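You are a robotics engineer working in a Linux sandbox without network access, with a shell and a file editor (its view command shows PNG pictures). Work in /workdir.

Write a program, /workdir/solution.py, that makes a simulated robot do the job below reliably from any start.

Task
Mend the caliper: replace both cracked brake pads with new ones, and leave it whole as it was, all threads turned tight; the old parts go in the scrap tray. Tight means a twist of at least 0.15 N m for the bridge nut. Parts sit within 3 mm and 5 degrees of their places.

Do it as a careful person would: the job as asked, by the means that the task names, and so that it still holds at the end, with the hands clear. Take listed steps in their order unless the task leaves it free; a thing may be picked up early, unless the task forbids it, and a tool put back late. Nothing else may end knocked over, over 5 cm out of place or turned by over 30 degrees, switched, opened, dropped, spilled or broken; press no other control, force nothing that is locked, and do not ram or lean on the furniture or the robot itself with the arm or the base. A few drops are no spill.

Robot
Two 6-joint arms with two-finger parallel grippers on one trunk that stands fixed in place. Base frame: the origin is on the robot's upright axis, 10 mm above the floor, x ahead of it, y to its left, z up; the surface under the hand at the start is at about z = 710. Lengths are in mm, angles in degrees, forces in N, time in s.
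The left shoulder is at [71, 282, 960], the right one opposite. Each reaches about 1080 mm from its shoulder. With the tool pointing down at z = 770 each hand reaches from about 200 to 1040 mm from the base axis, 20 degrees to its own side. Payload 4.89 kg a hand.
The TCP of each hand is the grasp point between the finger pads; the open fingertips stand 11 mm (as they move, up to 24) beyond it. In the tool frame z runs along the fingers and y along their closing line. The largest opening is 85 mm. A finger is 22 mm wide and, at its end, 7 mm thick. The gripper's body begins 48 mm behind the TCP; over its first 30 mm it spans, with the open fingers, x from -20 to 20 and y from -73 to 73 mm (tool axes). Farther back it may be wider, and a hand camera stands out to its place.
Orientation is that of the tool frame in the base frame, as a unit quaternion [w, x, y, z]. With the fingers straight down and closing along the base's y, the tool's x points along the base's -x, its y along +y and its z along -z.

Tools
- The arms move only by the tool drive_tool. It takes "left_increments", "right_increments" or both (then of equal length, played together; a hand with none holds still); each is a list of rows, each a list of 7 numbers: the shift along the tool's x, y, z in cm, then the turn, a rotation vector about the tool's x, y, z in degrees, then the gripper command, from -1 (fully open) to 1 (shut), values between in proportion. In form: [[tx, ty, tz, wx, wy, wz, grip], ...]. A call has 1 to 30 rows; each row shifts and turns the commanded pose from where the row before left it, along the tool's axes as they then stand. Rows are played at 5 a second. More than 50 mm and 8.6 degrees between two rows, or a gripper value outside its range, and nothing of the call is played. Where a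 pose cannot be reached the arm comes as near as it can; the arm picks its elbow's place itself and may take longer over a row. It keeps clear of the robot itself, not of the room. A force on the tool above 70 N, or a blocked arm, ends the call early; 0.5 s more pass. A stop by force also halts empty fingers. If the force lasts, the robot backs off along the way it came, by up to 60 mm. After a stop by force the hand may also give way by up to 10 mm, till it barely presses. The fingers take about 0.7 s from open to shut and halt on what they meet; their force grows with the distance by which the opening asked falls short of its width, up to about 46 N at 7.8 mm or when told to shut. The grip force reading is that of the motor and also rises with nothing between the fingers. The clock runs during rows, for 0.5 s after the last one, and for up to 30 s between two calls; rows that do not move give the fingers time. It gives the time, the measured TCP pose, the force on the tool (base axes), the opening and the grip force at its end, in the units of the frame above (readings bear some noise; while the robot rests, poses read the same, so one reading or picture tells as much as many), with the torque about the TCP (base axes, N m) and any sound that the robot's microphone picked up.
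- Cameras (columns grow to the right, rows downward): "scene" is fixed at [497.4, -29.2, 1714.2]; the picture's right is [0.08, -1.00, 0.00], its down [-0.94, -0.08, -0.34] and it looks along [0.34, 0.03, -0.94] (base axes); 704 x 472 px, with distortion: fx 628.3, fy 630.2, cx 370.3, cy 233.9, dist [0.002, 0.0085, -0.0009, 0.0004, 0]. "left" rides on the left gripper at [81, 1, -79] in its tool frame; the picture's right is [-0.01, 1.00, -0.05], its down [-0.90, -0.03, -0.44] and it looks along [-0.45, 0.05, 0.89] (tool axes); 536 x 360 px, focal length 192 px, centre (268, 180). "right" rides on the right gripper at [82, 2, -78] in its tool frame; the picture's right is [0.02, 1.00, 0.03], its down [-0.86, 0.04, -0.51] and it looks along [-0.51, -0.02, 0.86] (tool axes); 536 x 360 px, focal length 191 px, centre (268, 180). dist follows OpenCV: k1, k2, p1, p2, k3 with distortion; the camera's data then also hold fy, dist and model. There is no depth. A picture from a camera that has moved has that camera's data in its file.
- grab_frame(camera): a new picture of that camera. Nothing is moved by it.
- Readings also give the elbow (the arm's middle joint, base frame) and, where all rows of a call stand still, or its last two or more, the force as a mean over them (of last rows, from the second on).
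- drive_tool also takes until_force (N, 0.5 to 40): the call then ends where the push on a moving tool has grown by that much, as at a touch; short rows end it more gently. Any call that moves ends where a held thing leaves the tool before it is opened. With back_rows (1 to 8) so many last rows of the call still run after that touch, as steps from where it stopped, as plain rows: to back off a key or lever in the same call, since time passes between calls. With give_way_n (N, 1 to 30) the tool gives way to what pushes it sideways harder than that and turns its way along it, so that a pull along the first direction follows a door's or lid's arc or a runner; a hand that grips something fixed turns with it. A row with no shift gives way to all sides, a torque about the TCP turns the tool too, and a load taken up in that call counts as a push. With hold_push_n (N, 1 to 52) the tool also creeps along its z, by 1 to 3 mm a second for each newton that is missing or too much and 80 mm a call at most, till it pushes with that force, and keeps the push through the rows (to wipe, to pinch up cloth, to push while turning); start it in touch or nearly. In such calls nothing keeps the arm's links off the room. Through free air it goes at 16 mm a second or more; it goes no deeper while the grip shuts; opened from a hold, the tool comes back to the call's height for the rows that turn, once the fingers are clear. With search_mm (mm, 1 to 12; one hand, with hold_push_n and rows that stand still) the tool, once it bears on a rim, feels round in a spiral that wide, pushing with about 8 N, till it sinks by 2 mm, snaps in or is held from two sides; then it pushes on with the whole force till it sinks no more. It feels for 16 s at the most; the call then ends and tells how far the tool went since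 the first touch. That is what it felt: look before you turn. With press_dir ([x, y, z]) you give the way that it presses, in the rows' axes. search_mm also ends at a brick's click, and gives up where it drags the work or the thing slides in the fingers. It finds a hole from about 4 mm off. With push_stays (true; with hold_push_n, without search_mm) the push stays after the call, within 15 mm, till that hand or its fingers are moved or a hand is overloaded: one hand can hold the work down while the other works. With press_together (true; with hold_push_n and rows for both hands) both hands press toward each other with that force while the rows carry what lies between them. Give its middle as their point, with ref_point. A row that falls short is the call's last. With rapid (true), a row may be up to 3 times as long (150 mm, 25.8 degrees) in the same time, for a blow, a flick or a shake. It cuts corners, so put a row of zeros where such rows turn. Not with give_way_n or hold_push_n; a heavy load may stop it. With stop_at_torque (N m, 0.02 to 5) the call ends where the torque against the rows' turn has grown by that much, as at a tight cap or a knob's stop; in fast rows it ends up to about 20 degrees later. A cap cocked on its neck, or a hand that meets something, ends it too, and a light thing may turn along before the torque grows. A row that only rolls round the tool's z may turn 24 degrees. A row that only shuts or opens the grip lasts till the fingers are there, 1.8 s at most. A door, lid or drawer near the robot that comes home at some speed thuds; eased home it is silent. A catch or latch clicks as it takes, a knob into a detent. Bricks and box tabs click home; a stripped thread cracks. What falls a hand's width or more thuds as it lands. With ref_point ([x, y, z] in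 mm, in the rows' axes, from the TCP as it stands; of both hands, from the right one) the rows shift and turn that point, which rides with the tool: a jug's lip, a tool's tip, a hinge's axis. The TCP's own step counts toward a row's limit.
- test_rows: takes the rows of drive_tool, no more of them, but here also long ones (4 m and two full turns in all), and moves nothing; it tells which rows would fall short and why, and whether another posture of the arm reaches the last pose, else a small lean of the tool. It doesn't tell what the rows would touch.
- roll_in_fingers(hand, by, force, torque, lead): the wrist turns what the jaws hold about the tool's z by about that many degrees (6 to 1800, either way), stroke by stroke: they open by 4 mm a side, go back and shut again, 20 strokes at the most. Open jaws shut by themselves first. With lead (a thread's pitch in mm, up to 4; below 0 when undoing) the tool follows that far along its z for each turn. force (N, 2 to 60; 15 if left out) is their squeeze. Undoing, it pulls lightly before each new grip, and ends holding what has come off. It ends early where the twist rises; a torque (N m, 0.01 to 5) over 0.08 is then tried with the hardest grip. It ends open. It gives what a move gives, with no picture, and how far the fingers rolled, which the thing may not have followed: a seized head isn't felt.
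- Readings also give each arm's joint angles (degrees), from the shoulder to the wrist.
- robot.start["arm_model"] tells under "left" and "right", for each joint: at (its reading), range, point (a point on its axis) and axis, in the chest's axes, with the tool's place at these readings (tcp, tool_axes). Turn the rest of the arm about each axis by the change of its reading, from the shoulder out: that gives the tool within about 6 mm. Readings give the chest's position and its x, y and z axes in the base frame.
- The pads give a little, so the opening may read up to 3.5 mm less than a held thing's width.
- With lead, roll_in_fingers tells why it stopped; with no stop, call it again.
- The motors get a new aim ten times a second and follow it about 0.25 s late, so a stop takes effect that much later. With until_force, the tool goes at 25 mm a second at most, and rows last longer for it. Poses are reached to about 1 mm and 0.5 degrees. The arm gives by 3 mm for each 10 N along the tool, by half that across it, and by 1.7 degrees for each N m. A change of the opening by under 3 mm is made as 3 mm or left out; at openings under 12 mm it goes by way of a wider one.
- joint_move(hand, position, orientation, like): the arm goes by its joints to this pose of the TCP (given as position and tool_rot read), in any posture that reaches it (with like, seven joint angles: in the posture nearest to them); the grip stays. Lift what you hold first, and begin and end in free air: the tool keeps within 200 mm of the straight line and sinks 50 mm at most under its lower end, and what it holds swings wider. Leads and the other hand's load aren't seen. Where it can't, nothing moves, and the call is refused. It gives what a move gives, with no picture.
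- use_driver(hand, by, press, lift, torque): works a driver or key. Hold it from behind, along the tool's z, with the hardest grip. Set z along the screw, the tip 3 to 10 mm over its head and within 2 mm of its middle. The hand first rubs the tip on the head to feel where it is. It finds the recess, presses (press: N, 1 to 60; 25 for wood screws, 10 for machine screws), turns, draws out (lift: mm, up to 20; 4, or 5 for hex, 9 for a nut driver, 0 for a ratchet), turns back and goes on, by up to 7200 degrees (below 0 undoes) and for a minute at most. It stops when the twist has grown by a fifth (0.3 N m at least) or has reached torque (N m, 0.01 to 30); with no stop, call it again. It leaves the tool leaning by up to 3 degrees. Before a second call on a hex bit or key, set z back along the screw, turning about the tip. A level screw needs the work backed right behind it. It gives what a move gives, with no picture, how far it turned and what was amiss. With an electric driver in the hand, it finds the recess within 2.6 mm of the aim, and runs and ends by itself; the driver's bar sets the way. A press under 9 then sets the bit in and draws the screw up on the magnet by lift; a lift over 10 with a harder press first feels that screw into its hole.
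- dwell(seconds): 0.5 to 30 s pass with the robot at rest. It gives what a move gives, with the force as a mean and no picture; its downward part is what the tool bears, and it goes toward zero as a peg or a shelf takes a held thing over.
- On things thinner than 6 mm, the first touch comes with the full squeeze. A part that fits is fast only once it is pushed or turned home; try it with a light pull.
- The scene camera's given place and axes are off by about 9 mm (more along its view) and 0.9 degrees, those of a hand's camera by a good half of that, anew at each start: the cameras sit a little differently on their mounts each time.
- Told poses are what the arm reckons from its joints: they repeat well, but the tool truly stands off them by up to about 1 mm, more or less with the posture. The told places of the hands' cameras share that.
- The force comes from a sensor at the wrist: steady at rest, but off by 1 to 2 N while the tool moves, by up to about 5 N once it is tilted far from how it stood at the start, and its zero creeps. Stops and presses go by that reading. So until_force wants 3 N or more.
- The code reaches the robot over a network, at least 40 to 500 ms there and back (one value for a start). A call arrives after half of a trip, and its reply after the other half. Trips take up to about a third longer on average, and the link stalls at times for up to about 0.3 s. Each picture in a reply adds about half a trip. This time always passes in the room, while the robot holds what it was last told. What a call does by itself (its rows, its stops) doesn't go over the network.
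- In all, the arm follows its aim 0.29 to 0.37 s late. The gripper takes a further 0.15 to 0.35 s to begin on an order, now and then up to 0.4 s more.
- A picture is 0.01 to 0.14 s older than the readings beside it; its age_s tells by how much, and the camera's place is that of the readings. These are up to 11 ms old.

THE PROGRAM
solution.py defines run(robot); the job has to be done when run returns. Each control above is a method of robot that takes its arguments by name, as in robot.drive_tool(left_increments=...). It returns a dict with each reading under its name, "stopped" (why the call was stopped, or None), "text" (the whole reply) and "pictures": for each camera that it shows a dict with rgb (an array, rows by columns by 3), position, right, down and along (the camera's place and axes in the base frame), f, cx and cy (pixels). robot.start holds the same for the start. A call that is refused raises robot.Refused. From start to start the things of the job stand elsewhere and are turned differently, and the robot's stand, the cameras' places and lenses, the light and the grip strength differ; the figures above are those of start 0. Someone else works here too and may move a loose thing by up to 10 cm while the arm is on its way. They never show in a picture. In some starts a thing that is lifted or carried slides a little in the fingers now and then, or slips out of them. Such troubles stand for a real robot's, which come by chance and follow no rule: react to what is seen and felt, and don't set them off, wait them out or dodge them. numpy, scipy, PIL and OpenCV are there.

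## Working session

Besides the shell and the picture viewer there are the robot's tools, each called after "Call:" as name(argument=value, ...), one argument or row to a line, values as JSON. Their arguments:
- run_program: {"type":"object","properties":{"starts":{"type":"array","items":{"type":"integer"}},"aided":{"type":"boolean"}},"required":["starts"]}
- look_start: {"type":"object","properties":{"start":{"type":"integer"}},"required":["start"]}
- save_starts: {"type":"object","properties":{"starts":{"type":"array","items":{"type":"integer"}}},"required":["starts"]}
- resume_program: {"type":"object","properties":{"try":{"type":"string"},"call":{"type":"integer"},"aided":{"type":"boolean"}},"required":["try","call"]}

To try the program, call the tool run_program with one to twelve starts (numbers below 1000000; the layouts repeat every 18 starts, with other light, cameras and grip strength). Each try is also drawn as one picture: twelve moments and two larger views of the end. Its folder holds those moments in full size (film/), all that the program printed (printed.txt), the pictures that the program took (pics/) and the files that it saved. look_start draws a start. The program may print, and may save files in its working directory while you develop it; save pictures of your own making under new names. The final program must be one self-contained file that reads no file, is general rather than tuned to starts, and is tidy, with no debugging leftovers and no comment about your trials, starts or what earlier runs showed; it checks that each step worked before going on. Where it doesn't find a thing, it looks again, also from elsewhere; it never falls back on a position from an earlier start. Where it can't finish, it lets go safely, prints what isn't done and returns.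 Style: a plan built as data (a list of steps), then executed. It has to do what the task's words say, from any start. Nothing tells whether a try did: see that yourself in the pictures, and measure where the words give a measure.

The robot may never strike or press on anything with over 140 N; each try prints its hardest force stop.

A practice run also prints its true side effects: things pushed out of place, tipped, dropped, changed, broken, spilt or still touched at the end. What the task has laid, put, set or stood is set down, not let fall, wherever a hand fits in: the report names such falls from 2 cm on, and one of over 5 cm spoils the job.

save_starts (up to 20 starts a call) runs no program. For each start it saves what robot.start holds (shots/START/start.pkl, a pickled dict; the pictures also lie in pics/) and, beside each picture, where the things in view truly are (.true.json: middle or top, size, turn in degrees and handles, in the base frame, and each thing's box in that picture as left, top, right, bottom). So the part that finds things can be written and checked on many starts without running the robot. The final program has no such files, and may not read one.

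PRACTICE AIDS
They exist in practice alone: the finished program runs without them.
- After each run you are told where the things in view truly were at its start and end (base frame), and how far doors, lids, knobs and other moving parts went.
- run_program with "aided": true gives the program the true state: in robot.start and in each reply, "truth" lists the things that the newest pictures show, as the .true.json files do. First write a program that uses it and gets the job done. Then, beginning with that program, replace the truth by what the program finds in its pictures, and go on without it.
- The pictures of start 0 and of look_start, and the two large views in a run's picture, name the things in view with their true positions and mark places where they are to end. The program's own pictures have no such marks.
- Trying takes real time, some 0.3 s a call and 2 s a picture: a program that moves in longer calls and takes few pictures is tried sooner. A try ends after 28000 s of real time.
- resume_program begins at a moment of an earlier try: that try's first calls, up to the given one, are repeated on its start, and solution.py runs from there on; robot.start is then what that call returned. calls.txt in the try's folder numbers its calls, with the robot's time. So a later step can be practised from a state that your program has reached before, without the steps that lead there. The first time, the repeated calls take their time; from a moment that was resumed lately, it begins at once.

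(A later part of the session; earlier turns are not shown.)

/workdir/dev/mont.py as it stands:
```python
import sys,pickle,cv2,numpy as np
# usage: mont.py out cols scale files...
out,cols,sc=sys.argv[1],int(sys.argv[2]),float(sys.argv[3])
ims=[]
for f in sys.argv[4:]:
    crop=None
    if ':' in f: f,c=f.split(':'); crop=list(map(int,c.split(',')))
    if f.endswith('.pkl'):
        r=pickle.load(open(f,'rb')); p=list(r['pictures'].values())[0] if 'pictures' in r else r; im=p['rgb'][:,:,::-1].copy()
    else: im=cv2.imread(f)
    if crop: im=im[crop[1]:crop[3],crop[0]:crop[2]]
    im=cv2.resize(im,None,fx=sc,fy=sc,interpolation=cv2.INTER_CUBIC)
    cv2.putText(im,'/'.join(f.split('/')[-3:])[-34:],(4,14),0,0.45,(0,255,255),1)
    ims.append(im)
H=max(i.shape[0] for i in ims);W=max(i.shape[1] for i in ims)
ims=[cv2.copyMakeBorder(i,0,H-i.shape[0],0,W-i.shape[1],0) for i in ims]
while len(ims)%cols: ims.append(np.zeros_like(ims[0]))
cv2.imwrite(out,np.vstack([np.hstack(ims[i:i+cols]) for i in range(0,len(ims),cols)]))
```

Call:
run_program(
  starts=[19,20,21,22,23,24,25,26,27,31,33,34],
  aided=true,
)

```text
start 19: the program ran to its end; ended at 109 s after 69 calls; force stops 0; side effects: caliper nut0 was turned back after it was tightened; picture: runs/014_start19/film.png
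truly, at the start (base frame, mm): new brake pad middle [751.0, 340.0, 768.0], turned 69.0 degrees; new brake pad middle [789.0, 439.0, 768.0], turned 69.0 degrees; pad spring middle [818.0, 73.0, 800.0], turned -88.0 degrees; caliper bridge middle [818.0, 73.0, 809.0], turned -88.0 degrees; bridge nut middle [815.0, 137.0, 812.0], turned -88.0 degrees; bridge nut middle [820.0, 8.0, 812.0], turned -88.0 degrees; cracked brake pad middle [837.0, 73.0, 780.0], turned -88.0 degrees; cracked brake pad middle [798.0, 72.0, 780.0], turned 92.0 degrees; scrap tray top [783.0, -253.0, 731.0], turned -97.0 degrees; scrap tray middle [783.0, -253.0, 744.0], turned -97.0 degrees; pad rack middle [770.0, 391.0, 739.0], turned -111.0 degrees; socket wrench middle [984.0, -79.0, 788.0], turned -92.0 degrees; brake caliper middle [818.0, 73.0, 774.0], turned -88.0 degrees; wrench stand middle [984.0, -79.0, 739.0], turned -92.0 degrees
truly, at the end (base frame, mm): new brake pad middle [751.0, 340.0, 768.0], turned 69.0 degrees; new brake pad middle [789.0, 439.0, 768.0], turned 69.0 degrees; pad spring middle [818.0, 73.0, 800.0], turned -88.0 degrees; caliper bridge middle [818.0, 73.0, 809.0], turned -88.0 degrees; bridge nut middle [815.0, 137.0, 812.0], turned -28.0 degrees; bridge nut middle [820.0, 8.0, 812.0], turned -28.0 degrees; cracked brake pad middle [837.0, 73.0, 780.0], turned -88.0 degrees; cracked brake pad middle [798.0, 72.0, 780.0], turned 92.0 degrees; scrap tray top [783.0, -253.0, 731.0], turned -97.0 degrees; pad rack middle [770.0, 391.0, 739.0], turned -111.0 degrees
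left 12.3 12.3 88.8 [-0.12, -0.06, -0.03, -0.04] 0.0 -14.0 [60.0, 0.0]
left 12.3 12.3 89.1 [-0.12, -0.08, -0.04, -0.02] 0.0 -14.0 [60.0, 60.0]

start 20: the program ran to its end; ended at 134 s after 69 calls; force stops 0; side effects: caliper nut0 was turned back after it was tightened; picture: runs/014_start20/film.png
truly, at the start (base frame, mm): new brake pad middle [806.0, 131.0, 752.0], turned 91.0 degrees; new brake pad middle [804.0, 239.0, 752.0], turned 91.0 degrees; pad spring middle [804.0, -60.0, 783.0], turned -90.0 degrees; caliper bridge middle [804.0, -60.0, 793.0], turned -90.0 degrees; bridge nut middle [804.0, 6.0, 796.0], turned -90.0 degrees; bridge nut middle [804.0, -126.0, 796.0], turned -90.0 degrees; cracked brake pad middle [824.0, -60.0, 763.0], turned -90.0 degrees; cracked brake pad middle [785.0, -60.0, 763.0], turned 90.0 degrees; scrap tray top [742.0, -376.0, 714.0], turned -98.0 degrees; scrap tray middle [742.0, -376.0, 728.0], turned -98.0 degrees; socket wrench middle [878.0, -290.0, 772.0], turned -103.0 degrees; brake caliper middle [804.0, -60.0, 757.0], turned -90.0 degrees; wrench stand middle [878.0, -290.0, 722.0], turned -103.0 degrees
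truly, at the end (base frame, mm): new brake pad middle [806.0, 131.0, 752.0], turned 91.0 degrees; new brake pad middle [804.0, 239.0, 752.0], turned 91.0 degrees; pad spring middle [804.0, -60.0, 783.0], turned -90.0 degrees; caliper bridge middle [804.0, -60.0, 793.0], turned -90.0 degrees; bridge nut middle [804.0, 5.0, 796.0], turned -30.0 degrees; bridge nut middle [804.0, -126.0, 796.0], turned -30.0 degrees; cracked brake pad middle [824.0, -60.0, 763.0], turned -90.0 degrees; cracked brake pad middle [785.0, -60.0, 763.0], turned 90.0 degrees; scrap tray top [742.0, -376.0, 714.0], turned -98.0 degrees; scrap tray middle [742.0, -376.0, 728.0], turned -98.0 degrees
left 12.6 12.6 65.4 [-0.06, -0.01, -0.01, -0.01] 0.0 -14.0 [60.0, 0.0]
short right 0 [-0.26  0.6   1.91] None
right 12.6 12.6 65.4 [-0.12, -0.09, -0.04, -0.03] 0.0 -14.0 [60.0, 60.0]

start 21: the program ran to its end; ended at 111 s after 69 calls; force stops 0; side effects: caliper nut0 was turned back after it was tightened; picture: runs/014_start21/film.png
truly, at the start (base frame, mm): new brake pad middle [633.0, 389.0, 754.0], turned -52.0 degrees; new brake pad middle [567.0, 472.0, 754.0], turned -52.0 degrees; pad spring middle [688.0, 133.0, 785.0], turned -91.0 degrees; caliper bridge middle [688.0, 133.0, 794.0], turned -91.0 degrees; bridge nut middle [689.0, 197.0, 797.0], turned -91.0 degrees; bridge nut middle [687.0, 68.0, 797.0], turned -91.0 degrees; cracked brake pad middle [707.0, 133.0, 765.0], turned -91.0 degrees; cracked brake pad middle [669.0, 133.0, 765.0], turned 89.0 degrees; scrap tray top [690.0, -174.0, 717.0], turned -70.0 degrees; scrap tray middle [690.0, -174.0, 731.0], turned -70.0 degrees; socket wrench middle [855.0, -133.0, 774.0], turned -45.0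 degrees; pad rack middle [600.0, 430.0, 725.0], turned -52.0 degrees; brake caliper middle [688.0, 133.0, 760.0], turned -91.0 degrees; wrench stand middle [855.0, -133.0, 725.0], turned -45.0 degrees
truly, at the end (base frame, mm): new brake pad middle [633.0, 389.0, 754.0], turned -52.0 degrees; new brake pad middle [567.0, 472.0, 754.0], turned -52.0 degrees; pad spring middle [688.0, 133.0, 785.0], turned -91.0 degrees; caliper bridge middle [688.0, 133.0, 794.0], turned -91.0 degrees; bridge nut middle [689.0, 197.0, 798.0], turned -31.0 degrees; bridge nut middle [687.0, 69.0, 798.0], turned -31.0 degrees; cracked brake pad middle [707.0, 133.0, 765.0], turned -91.0 degrees; cracked brake pad middle [669.0, 133.0, 765.0], turned 89.0 degrees; scrap tray top [690.0, -174.0, 717.0], turned -70.0 degrees; pad rack middle [600.0, 430.0, 725.0], turned -52.0 degrees
left 12.4 12.4 46.0 [0.12, 0.06, 0.06, 0.06] 0.0 -14.0 [60.0, 0.0]
left 12.4 12.4 45.6 [-0.09, -0.13, -0.1, -0.09] 0.0 -14.0 [60.0, 60.0]
short right 0 [2.05 0.3  0.51] None

start 22: the program ran to its end; ended at 113 s after 69 calls; force stops 0; side effects: caliper nut0 was turned back after it was tightened; picture: runs/014_start22/film.png
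truly, at the start (base frame, mm): new brake pad middle [772.0, 291.0, 761.0], turned -114.0 degrees; new brake pad middle [815.0, 386.0, 761.0], turned -114.0 degrees; pad spring middle [767.0, 74.0, 791.0], turned -76.0 degrees; caliper bridge middle [767.0, 74.0, 800.0], turned -76.0 degrees; bridge nut middle [751.0, 136.0, 804.0], turned -76.0 degrees; bridge nut middle [782.0, 12.0, 804.0], turned -76.0 degrees; cracked brake pad middle [785.0, 79.0, 772.0], turned -76.0 degrees; cracked brake pad middle [748.0, 70.0, 772.0], turned 104.0 degrees; scrap tray top [720.0, -258.0, 724.0], turned -88.0 degrees; scrap tray middle [720.0, -258.0, 738.0], turned -88.0 degrees; pad rack middle [793.0, 339.0, 732.0], turned -114.0 degrees; brake caliper middle [767.0, 74.0, 766.0], turned -76.0 degrees
truly, at the end (base frame, mm): new brake pad middle [772.0, 291.0, 761.0], turned -114.0 degrees; new brake pad middle [815.0, 386.0, 761.0], turned -114.0 degrees; pad spring middle [767.0, 74.0, 792.0], turned -76.0 degrees; caliper bridge middle [767.0, 74.0, 801.0], turned -76.0 degrees; bridge nut middle [751.0, 136.0, 804.0], turned -16.0 degrees; bridge nut middle [782.0, 12.0, 804.0], turned -16.0 degrees; cracked brake pad middle [785.0, 79.0, 772.0], turned -76.0 degrees; cracked brake pad middle [748.0, 70.0, 772.0], turned 104.0 degrees; scrap tray top [720.0, -258.0, 724.0], turned -88.0 degrees
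left 12.1 12.1 60.6 [-0.02, 0.0, 0.04, 0.03] 0.0 -13.0 [60.0, 0.0]
left 12.1 12.1 61.2 [0.0, 0.01, 0.03, 0.02] 0.0 -13.0 [60.0, 60.0]
short right 0 [ 1.44 -0.18  2.32] None

start 23: the program ran to its end; ended at 129 s after 69 calls; force stops 0; side effects: caliper nut0 was turned back after it was tightened; picture: runs/014_start23/film.png
truly, at the start (base frame, mm): new brake pad middle [762.0, 94.0, 757.0], turned -122.0 degrees; new brake pad middle [820.0, 186.0, 757.0], turned -122.0 degrees; pad spring middle [814.0, -173.0, 788.0], turned -97.0 degrees; caliper bridge middle [814.0, -173.0, 798.0], turned -97.0 degrees; bridge nut middle [822.0, -108.0, 801.0], turned -97.0 degrees; bridge nut middle [807.0, -238.0, 801.0], turned -97.0 degrees; cracked brake pad middle [834.0, -175.0, 768.0], turned -97.0 degrees; cracked brake pad middle [795.0, -170.0, 768.0], turned 83.0 degrees; scrap tray top [700.0, -485.0, 719.0], turned -86.0 degrees; pad rack middle [791.0, 140.0, 727.0], turned -122.0 degrees; scrap tray middle [700.0, -485.0, 732.0], turned -86.0 degrees
truly, at the end (base frame, mm): new brake pad middle [762.0, 94.0, 757.0], turned -122.0 degrees; new brake pad middle [820.0, 186.0, 757.0], turned -122.0 degrees; pad spring middle [814.0, -173.0, 788.0], turned -97.0 degrees; caliper bridge middle [814.0, -173.0, 798.0], turned -97.0 degrees; bridge nut middle [822.0, -108.0, 801.0], turned -37.0 degrees; bridge nut middle [807.0, -238.0, 801.0], turned -37.0 degrees; cracked brake pad middle [834.0, -175.0, 768.0], turned -97.0 degrees; cracked brake pad middle [795.0, -171.0, 768.0], turned 83.0 degrees; scrap tray top [700.0, -485.0, 719.0], turned -86.0 degrees; scrap tray middle [700.0, -485.0, 732.0], turned -86.0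 degrees
right 12.5 12.5 46.0 [-0.05, -0.05, -0.01, -0.02] 0.0 -14.0 [60.0, 0.0]
right 12.5 12.5 46.6 [-0.12, -0.07, -0.05, -0.06] 0.0 -14.0 [60.0, 60.0]

start 24: the program ran to its end; ended at 110 s after 69 calls; force stops 0; side effects: caliper nut0 was turned back after it was tightened; picture: runs/014_start24/film.png
truly, at the start (base frame, mm): new brake pad middle [551.0, 383.0, 763.0], turned -110.0 degrees; new brake pad middle [587.0, 484.0, 763.0], turned -110.0 degrees; pad spring middle [671.0, 197.0, 795.0], turned -71.0 degrees; caliper bridge middle [671.0, 197.0, 804.0], turned -71.0 degrees; bridge nut middle [650.0, 259.0, 807.0], turned -71.0 degrees; bridge nut middle [691.0, 135.0, 807.0], turned -71.0 degrees; cracked brake pad middle [689.0, 203.0, 775.0], turned -71.0 degrees; cracked brake pad middle [652.0, 191.0, 775.0], turned 109.0 degrees; scrap tray top [666.0, -142.0, 726.0], turned -80.0 degrees; pad rack middle [569.0, 433.0, 733.0], turned -110.0 degrees; scrap tray middle [666.0, -142.0, 740.0], turned -80.0 degrees; socket wrench middle [811.0, -64.0, 783.0], turned -111.0 degrees; wrench stand middle [811.0, -64.0, 734.0], turned -111.0 degrees
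truly, at the end (base frame, mm): new brake pad middle [551.0, 383.0, 763.0], turned -110.0 degrees; new brake pad middle [587.0, 484.0, 763.0], turned -110.0 degrees; pad spring middle [670.0, 197.0, 795.0], turned -71.0 degrees; caliper bridge middle [670.0, 197.0, 804.0], turned -71.0 degrees; bridge nut middle [650.0, 259.0, 807.0], turned -11.0 degrees; bridge nut middle [691.0, 135.0, 807.0], turned -11.0 degrees; cracked brake pad middle [689.0, 203.0, 775.0], turned -71.0 degrees; cracked brake pad middle [652.0, 191.0, 775.0], turned 109.0 degrees; scrap tray top [666.0, -142.0, 726.0], turned -80.0 degrees; pad rack middle [569.0, 433.0, 733.0], turned -110.0 degrees
left 12.2 12.2 43.1 [-0.02, 0.01, 0.01, 0.01] 0.0 -14.0 [60.0, 0.0]
left 12.2 12.2 42.7 [-0.07, -0.06, -0.04, -0.01] 0.0 -14.0 [60.0, 59.0]

start 25: the program ran to its end; ended at 116 s after 69 calls; force stops 0; side effects: caliper nut0 was turned back after it was tightened; picture: runs/014_start25/film.png
truly, at the start (base frame, mm): new brake pad middle [680.0, 312.0, 768.0], turned 100.0 degrees; new brake pad middle [662.0, 419.0, 768.0], turned 100.0 degrees; pad spring middle [831.0, 147.0, 800.0], turned -90.0 degrees; caliper bridge middle [831.0, 147.0, 809.0], turned -90.0 degrees; bridge nut middle [831.0, 213.0, 812.0], turned -90.0 degrees; bridge nut middle [831.0, 81.0, 812.0], turned -90.0 degrees; cracked brake pad middle [851.0, 147.0, 779.0], turned -90.0 degrees; cracked brake pad middle [812.0, 147.0, 779.0], turned 90.0 degrees; scrap tray top [763.0, -173.0, 730.0], turned -92.0 degrees; pad rack middle [670.0, 367.0, 738.0], turned -80.0 degrees; scrap tray middle [763.0, -173.0, 743.0], turned -92.0 degrees; brake caliper middle [831.0, 147.0,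 774.0], turned -90.0 degrees
truly, at the end (base frame, mm): new brake pad middle [680.0, 312.0, 768.0], turned 100.0 degrees; new brake pad middle [662.0, 419.0, 768.0], turned 100.0 degrees; pad spring middle [831.0, 147.0, 800.0], turned -90.0 degrees; caliper bridge middle [831.0, 147.0, 809.0], turned -90.0 degrees; bridge nut middle [831.0, 213.0, 813.0], turned -30.0 degrees; bridge nut middle [831.0, 81.0, 813.0], turned -30.0 degrees; cracked brake pad middle [851.0, 147.0, 779.0], turned -90.0 degrees; cracked brake pad middle [812.0, 147.0, 779.0], turned 90.0 degrees; scrap tray top [763.0, -173.0, 730.0], turned -92.0 degrees; pad rack middle [670.0, 367.0, 738.0], turned -80.0 degrees
left 12.6 12.6 91.1 [0.02, 0.11, 0.1, 0.09] 0.0 -14.0 [60.0, 0.0]
left 12.6 12.6 91.3 [-0.11, -0.07, -0.03, -0.05] 0.0 -14.0 [60.0, 60.0]
short right 0 [-0.27 -0.67  2.44] None

start 26: the program ran to its end; ended at 102 s after 69 calls; force stops 0; side effects: caliper nut0 was turned back after it was tightened; picture: runs/014_start26/film.png
truly, at the start (base frame, mm): new brake pad middle [600.0, 275.0, 756.0], turned -81.0 degrees; new brake pad middle [583.0, 384.0, 756.0], turned -81.0 degrees; pad spring middle [689.0, 38.0, 789.0], turned -111.0 degrees; caliper bridge middle [689.0, 38.0, 798.0], turned -111.0 degrees; bridge nut middle [712.0, 101.0, 802.0], turned -111.0 degrees; bridge nut middle [665.0, -25.0, 802.0], turned -111.0 degrees; cracked brake pad middle [707.0, 31.0, 768.0], turned -111.0 degrees; cracked brake pad middle [670.0, 45.0, 768.0], turned 69.0 degrees; scrap tray top [638.0, -267.0, 718.0], turned -75.0 degrees; scrap tray middle [638.0, -267.0, 731.0], turned -75.0 degrees; pad rack middle [592.0, 330.0, 726.0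], turned -81.0 degrees; socket wrench middle [839.0, -43.0, 777.0], turned -72.0 degrees; wrench stand middle [839.0, -43.0, 726.0], turned -72.0 degrees; brake caliper middle [689.0, 38.0, 762.0], turned -111.0 degrees
truly, at the end (base frame, mm): new brake pad middle [600.0, 275.0, 756.0], turned -81.0 degrees; new brake pad middle [583.0, 384.0, 756.0], turned -81.0 degrees; pad spring middle [688.0, 38.0, 789.0], turned -111.0 degrees; caliper bridge middle [688.0, 38.0, 798.0], turned -111.0 degrees; bridge nut middle [712.0, 101.0, 802.0], turned -51.0 degrees; bridge nut middle [665.0, -25.0, 802.0], turned -51.0 degrees; cracked brake pad middle [707.0, 31.0, 768.0], turned -111.0 degrees; cracked brake pad middle [670.0, 45.0, 768.0], turned 69.0 degrees; scrap tray top [638.0, -267.0, 718.0], turned -75.0 degrees; pad rack middle [592.0, 330.0, 726.0], turned -81.0 degrees; scrap tray middle [638.0, -267.0, 731.0], turned -75.0 degrees
left 12.8 12.8 65.1 [-0.09, -0.05, -0.03, -0.04] 0.0 -15.0 [60.0, 0.0]
right 12.8 12.8 64.4 [-0.06, -0.03, 0.0, -0.03] 0.0 -15.0 [60.0, 60.0]

start 27: the program ran to its end; ended at 113 s after 69 calls; force stops 0; side effects: caliper nut0 was turned back after it was tightened; picture: runs/014_start27/film.png
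truly, at the start (base frame, mm): new brake pad middle [768.0, 381.0, 756.0], turned -106.0 degrees; new brake pad middle [798.0, 487.0, 756.0], turned -106.0 degrees; pad spring middle [800.0, 70.0, 788.0], turned -82.0 degrees; caliper bridge middle [800.0, 70.0, 798.0], turned -82.0 degrees; bridge nut middle [791.0, 136.0, 801.0], turned -82.0 degrees; bridge nut middle [809.0, 3.0, 801.0], turned -82.0 degrees; cracked brake pad middle [819.0, 72.0, 767.0], turned -82.0 degrees; cracked brake pad middle [780.0, 67.0, 767.0], turned 98.0 degrees; scrap tray top [768.0, -273.0, 717.0], turned -78.0 degrees; socket wrench middle [894.0, -134.0, 776.0], turned -68.0 degrees; scrap tray middle [768.0, -273.0, 731.0], turned -78.0 degrees; pad rack middle [783.0, 434.0, 725.0], turned -106.0 degrees; brake caliper middle [800.0, 70.0, 762.0], turned -82.0 degrees; wrench stand middle [894.0, -134.0, 725.0], turned -68.0 degrees
truly, at the end (base frame, mm): new brake pad middle [768.0, 381.0, 756.0], turned -106.0 degrees; new brake pad middle [798.0, 487.0, 756.0], turned -106.0 degrees; pad spring middle [800.0, 70.0, 788.0], turned -82.0 degrees; caliper bridge middle [799.0, 70.0, 798.0], turned -82.0 degrees; bridge nut middle [790.0, 136.0, 801.0], turned -22.0 degrees; bridge nut middle [809.0, 3.0, 801.0], turned -22.0 degrees; cracked brake pad middle [819.0, 72.0, 767.0], turned -82.0 degrees; cracked brake pad middle [780.0, 67.0, 767.0], turned 98.0 degrees; scrap tray top [768.0, -273.0, 717.0], turned -78.0 degrees; pad rack middle [783.0, 434.0, 725.0], turned -106.0 degrees
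left 12.8 12.8 37.8 [-0.12, -0.07, -0.06, -0.05] 0.0 -14.0 [60.0, 0.0]
left 12.8 12.8 37.5 [-0.09, -0.03, -0.04, -0.02] 0.0 -14.0 [60.0, 60.0]

start 31: the program ran to its end; ended at 114 s after 69 calls; force stops 0; side effects: caliper nut0 was turned back after it was tightened; picture: runs/014_start31/film.png
truly, at the start (base frame, mm): new brake pad middle [643.0, 455.0, 755.0], turned 119.0 degrees; new brake pad middle [588.0, 553.0, 755.0], turned 119.0 degrees; pad spring middle [714.0, 147.0, 788.0], turned -81.0 degrees; caliper bridge middle [714.0, 147.0, 798.0], turned -81.0 degrees; bridge nut middle [703.0, 214.0, 801.0], turned -81.0 degrees; bridge nut middle [725.0, 79.0, 801.0], turned -81.0 degrees; cracked brake pad middle [734.0, 150.0, 767.0], turned -81.0 degrees; cracked brake pad middle [694.0, 143.0, 767.0], turned 99.0 degrees; scrap tray top [710.0, -171.0, 716.0], turned -79.0 degrees; scrap tray middle [710.0, -171.0, 731.0], turned -79.0 degrees; pad rack middle [615.0, 502.0, 724.0], turned -61.0 degrees; brake caliper middle [714.0, 147.0, 761.0], turned -81.0 degrees; leaflet middle [909.0, 306.0, 842.0], turned -81.0 degrees
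truly, at the end (base frame, mm): new brake pad middle [643.0, 455.0, 755.0], turned 119.0 degrees; new brake pad middle [588.0, 553.0, 755.0], turned 119.0 degrees; pad spring middle [714.0, 147.0, 788.0], turned -81.0 degrees; caliper bridge middle [714.0, 147.0, 798.0], turned -81.0 degrees; bridge nut middle [703.0, 214.0, 801.0], turned -21.0 degrees; bridge nut middle [725.0, 79.0, 801.0], turned -21.0 degrees; cracked brake pad middle [734.0, 150.0, 767.0], turned -81.0 degrees; cracked brake pad middle [694.0, 143.0, 767.0], turned 99.0 degrees; scrap tray top [710.0, -171.0, 716.0], turned -79.0 degrees; pad rack middle [615.0, 502.0, 724.0], turned -61.0 degrees
left 13.1 13.1 85.7 [-0.18, -0.14, -0.12, -0.13] 0.0 -14.0 [60.0, 0.0]
left 13.1 13.1 85.8 [-0.1, -0.03, -0.03, -0.05] 0.0 -14.0 [60.0, 60.0]

start 33: the program ran to its end; ended at 115 s after 69 calls; force stops 0; side effects: caliper nut0 was turned back after it was tightened; picture: runs/014_start33/film.png
truly, at the start (base frame, mm): new brake pad middle [678.0, 467.0, 759.0], turned -88.0 degrees; new brake pad middle [675.0, 572.0, 759.0], turned -88.0 degrees; pad spring middle [848.0, 187.0, 790.0], turned -77.0 degrees; caliper bridge middle [848.0, 187.0, 799.0], turned -77.0 degrees; bridge nut middle [834.0, 249.0, 802.0], turned -77.0 degrees; bridge nut middle [862.0, 125.0, 802.0], turned -77.0 degrees; cracked brake pad middle [866.0, 191.0, 770.0], turned -77.0 degrees; cracked brake pad middle [829.0, 183.0, 770.0], turned 103.0 degrees; scrap tray top [816.0, -104.0, 723.0], turned -69.0 degrees; pad rack middle [676.0, 520.0, 730.0], turned -88.0 degrees; scrap tray middle [816.0, -104.0, 738.0], turned -69.0 degrees
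truly, at the end (base frame, mm): new brake pad middle [678.0, 467.0, 759.0], turned -88.0 degrees; new brake pad middle [675.0, 572.0, 759.0], turned -88.0 degrees; pad spring middle [848.0, 187.0, 790.0], turned -77.0 degrees; caliper bridge middle [848.0, 187.0, 799.0], turned -77.0 degrees; bridge nut middle [834.0, 249.0, 802.0], turned -18.0 degrees; bridge nut middle [862.0, 125.0, 802.0], turned -17.0 degrees; cracked brake pad middle [866.0, 191.0, 770.0], turned -77.0 degrees; cracked brake pad middle [829.0, 183.0, 770.0], turned 103.0 degrees; scrap tray top [816.0, -104.0, 723.0], turned -69.0 degrees; pad rack middle [676.0, 520.0, 730.0], turned -88.0 degrees
left 12.0 12.0 63.5 [-0.02, -0.05, 0.0, 0.01] 0.0 -13.0 [60.0, 0.0]
left 12.0 12.0 63.3 [-0.11, -0.11, -0.04, -0.07] 0.0 -13.0 [59.0, 60.0]
short right 0 [ 1.44 -1.16 -2.19] None
short right 3 [-20.96   2.75  -3.7 ] None

start 34: the program ran to its end; ended at 127 s after 69 calls; force stops 0; side effects: caliper nut0 was turned back after it was tightened; picture: runs/014_start34/film.png
truly, at the start (base frame, mm): new brake pad middle [548.0, 319.0, 754.0], turned -121.0 degrees; new brake pad middle [603.0, 409.0, 754.0], turned -121.0 degrees; pad spring middle [732.0, 132.0, 785.0], turned -79.0 degrees; caliper bridge middle [732.0, 132.0, 794.0], turned -79.0 degrees; bridge nut middle [719.0, 195.0, 797.0], turned -79.0 degrees; bridge nut middle [744.0, 69.0, 797.0], turned -79.0 degrees; cracked brake pad middle [750.0, 135.0, 765.0], turned -79.0 degrees; cracked brake pad middle [713.0, 128.0, 765.0], turned 101.0 degrees; scrap tray top [742.0, -229.0, 717.0], turned -79.0 degrees; pad rack middle [575.0, 364.0, 724.0], turned -121.0 degrees; socket wrench middle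 [741.0, -42.0, 774.0], turned -76.0 degrees; scrap tray middle [742.0, -229.0, 731.0], turned -79.0 degrees; wrench stand middle [741.0, -42.0, 725.0], turned -76.0 degrees; brake caliper middle [732.0, 132.0, 759.0], turned -79.0 degrees
truly, at the end (base frame, mm): new brake pad middle [548.0, 319.0, 754.0], turned -121.0 degrees; new brake pad middle [603.0, 409.0, 754.0], turned -121.0 degrees; pad spring middle [732.0, 132.0, 785.0], turned -79.0 degrees; caliper bridge middle [732.0, 132.0, 794.0], turned -79.0 degrees; bridge nut middle [720.0, 195.0, 797.0], turned -19.0 degrees; bridge nut middle [744.0, 69.0, 797.0], turned -19.0 degrees; cracked brake pad middle [750.0, 135.0, 765.0], turned -79.0 degrees; cracked brake pad middle [713.0, 128.0, 765.0], turned 101.0 degrees; scrap tray top [742.0, -229.0, 717.0], turned -79.0 degrees; pad rack middle [575.0, 364.0, 724.0], turned -121.0 degrees
left 12.1 12.1 94.8 [-0.07, -0.06, -0.02, -0.02] 0.0 -14.0 [60.0, 0.0]
left 12.3 12.3 94.6 [-0.08, -0.03, 0.01, 0.0] 0.0 -14.0 [60.0, 60.0]
```

```bash
cd /workdir
cat > dev/o.py <<'E'
import pickle,numpy as np,cv2
from scipy.spatial.transform import Rotation as Rot
def load(f): return list(pickle.load(open(f,'rb'))['pictures'].values())[0]
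def ortho(p,c,yaw,s,z,ext=(125,90),k=4):
    xs=np.arange(-ext[0],ext[0],1/k); ys=np.arange(ext[1],-ext[1],-1/k)
    X,Y=np.meshgrid(xs,ys); P=np.stack([X,Y,X*0+z],-1)*s@Rot.from_euler('z',yaw,degrees=True).as_matrix().T+c
    d=P-p['position']; w=d@p['along']
    im=cv2.remap(p['rgb'][:,:,::-1].copy(),(p['f']*(d@p['right'])/w+p['cx']-.5).astype('f4'),(p['f']*(d@p['down'])/w+p['cy']-.5).astype('f4'),cv2.INTER_CUBIC)
    o=im.copy()
    for x in range(-120,121,10):
        cv2.line(o,((x+ext[0])*k,0),((x+ext[0])*k,2000),(0,255,255) if x%50==0 else (255,255,255),1); cv2.line(o,(0,(ext[1]-x)*k),(2000,(ext[1]-x)*k),(0,255,255) if x%50==0 else (255,255,255),1)
    return cv2.addWeighted(im,.75,o,.25,0)
if __name__=='__main__':
    cv2.imwrite('dev/a.png',np.hstack([ortho(load(f'runs/007_start0/{n}.pkl'),[823.4,26.2,710],-85,.93,70,(110,80)) for n in ('d1','b0')]))
E
python3 dev/o.py; python3 dev/mont.py dev/b.png 4 0.85 runs/014_start26/{s_left0,s_left1,s_right0,s_right1,c_left0,c_left1,c_left2,c_left3,c_left4,c_left5,p0,t}.pkl
```

```text
(no output)
```

View /workdir/dev/a.png

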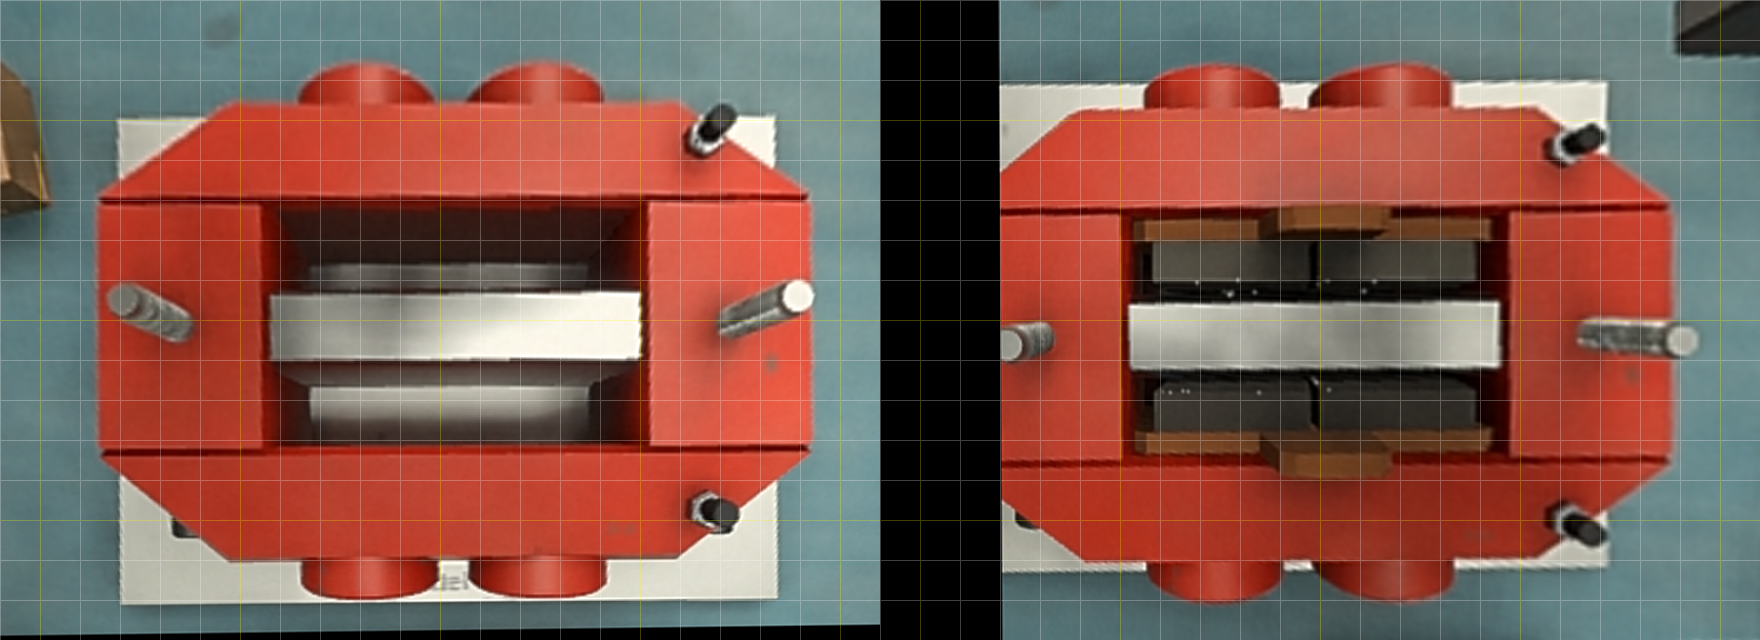

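View /workdir/dev/b.png

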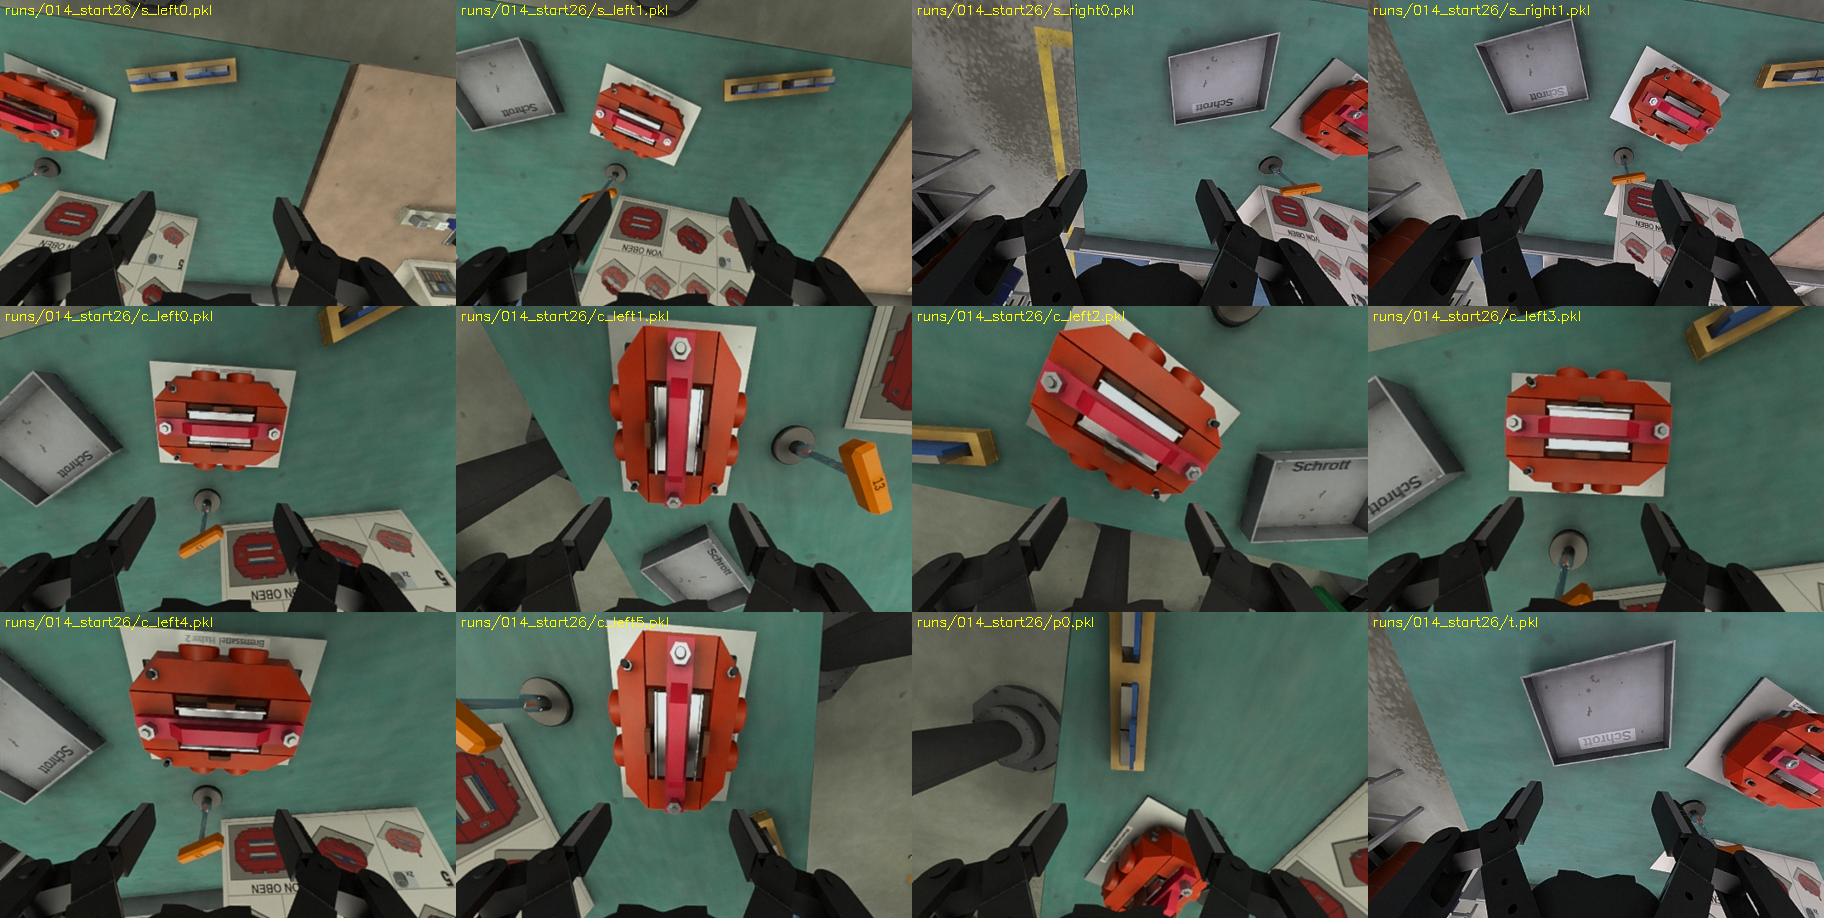

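```bash
cd /workdir && python3 dev/mont.py dev/a.png 3 2.6 runs/002_start0/a8.pkl:110,220,320,360 runs/002_start0/a5.pkl:326,0,536,180 runs/005_start0/p40.pkl:150,190,400,360 shots/6/pics/000_scene.png:230,170,440,340 runs/002_start0/a2.pkl:326,0,536,140 runs/007_start0/d0.pkl:160,100,370,250
```

```text
(no output)
```

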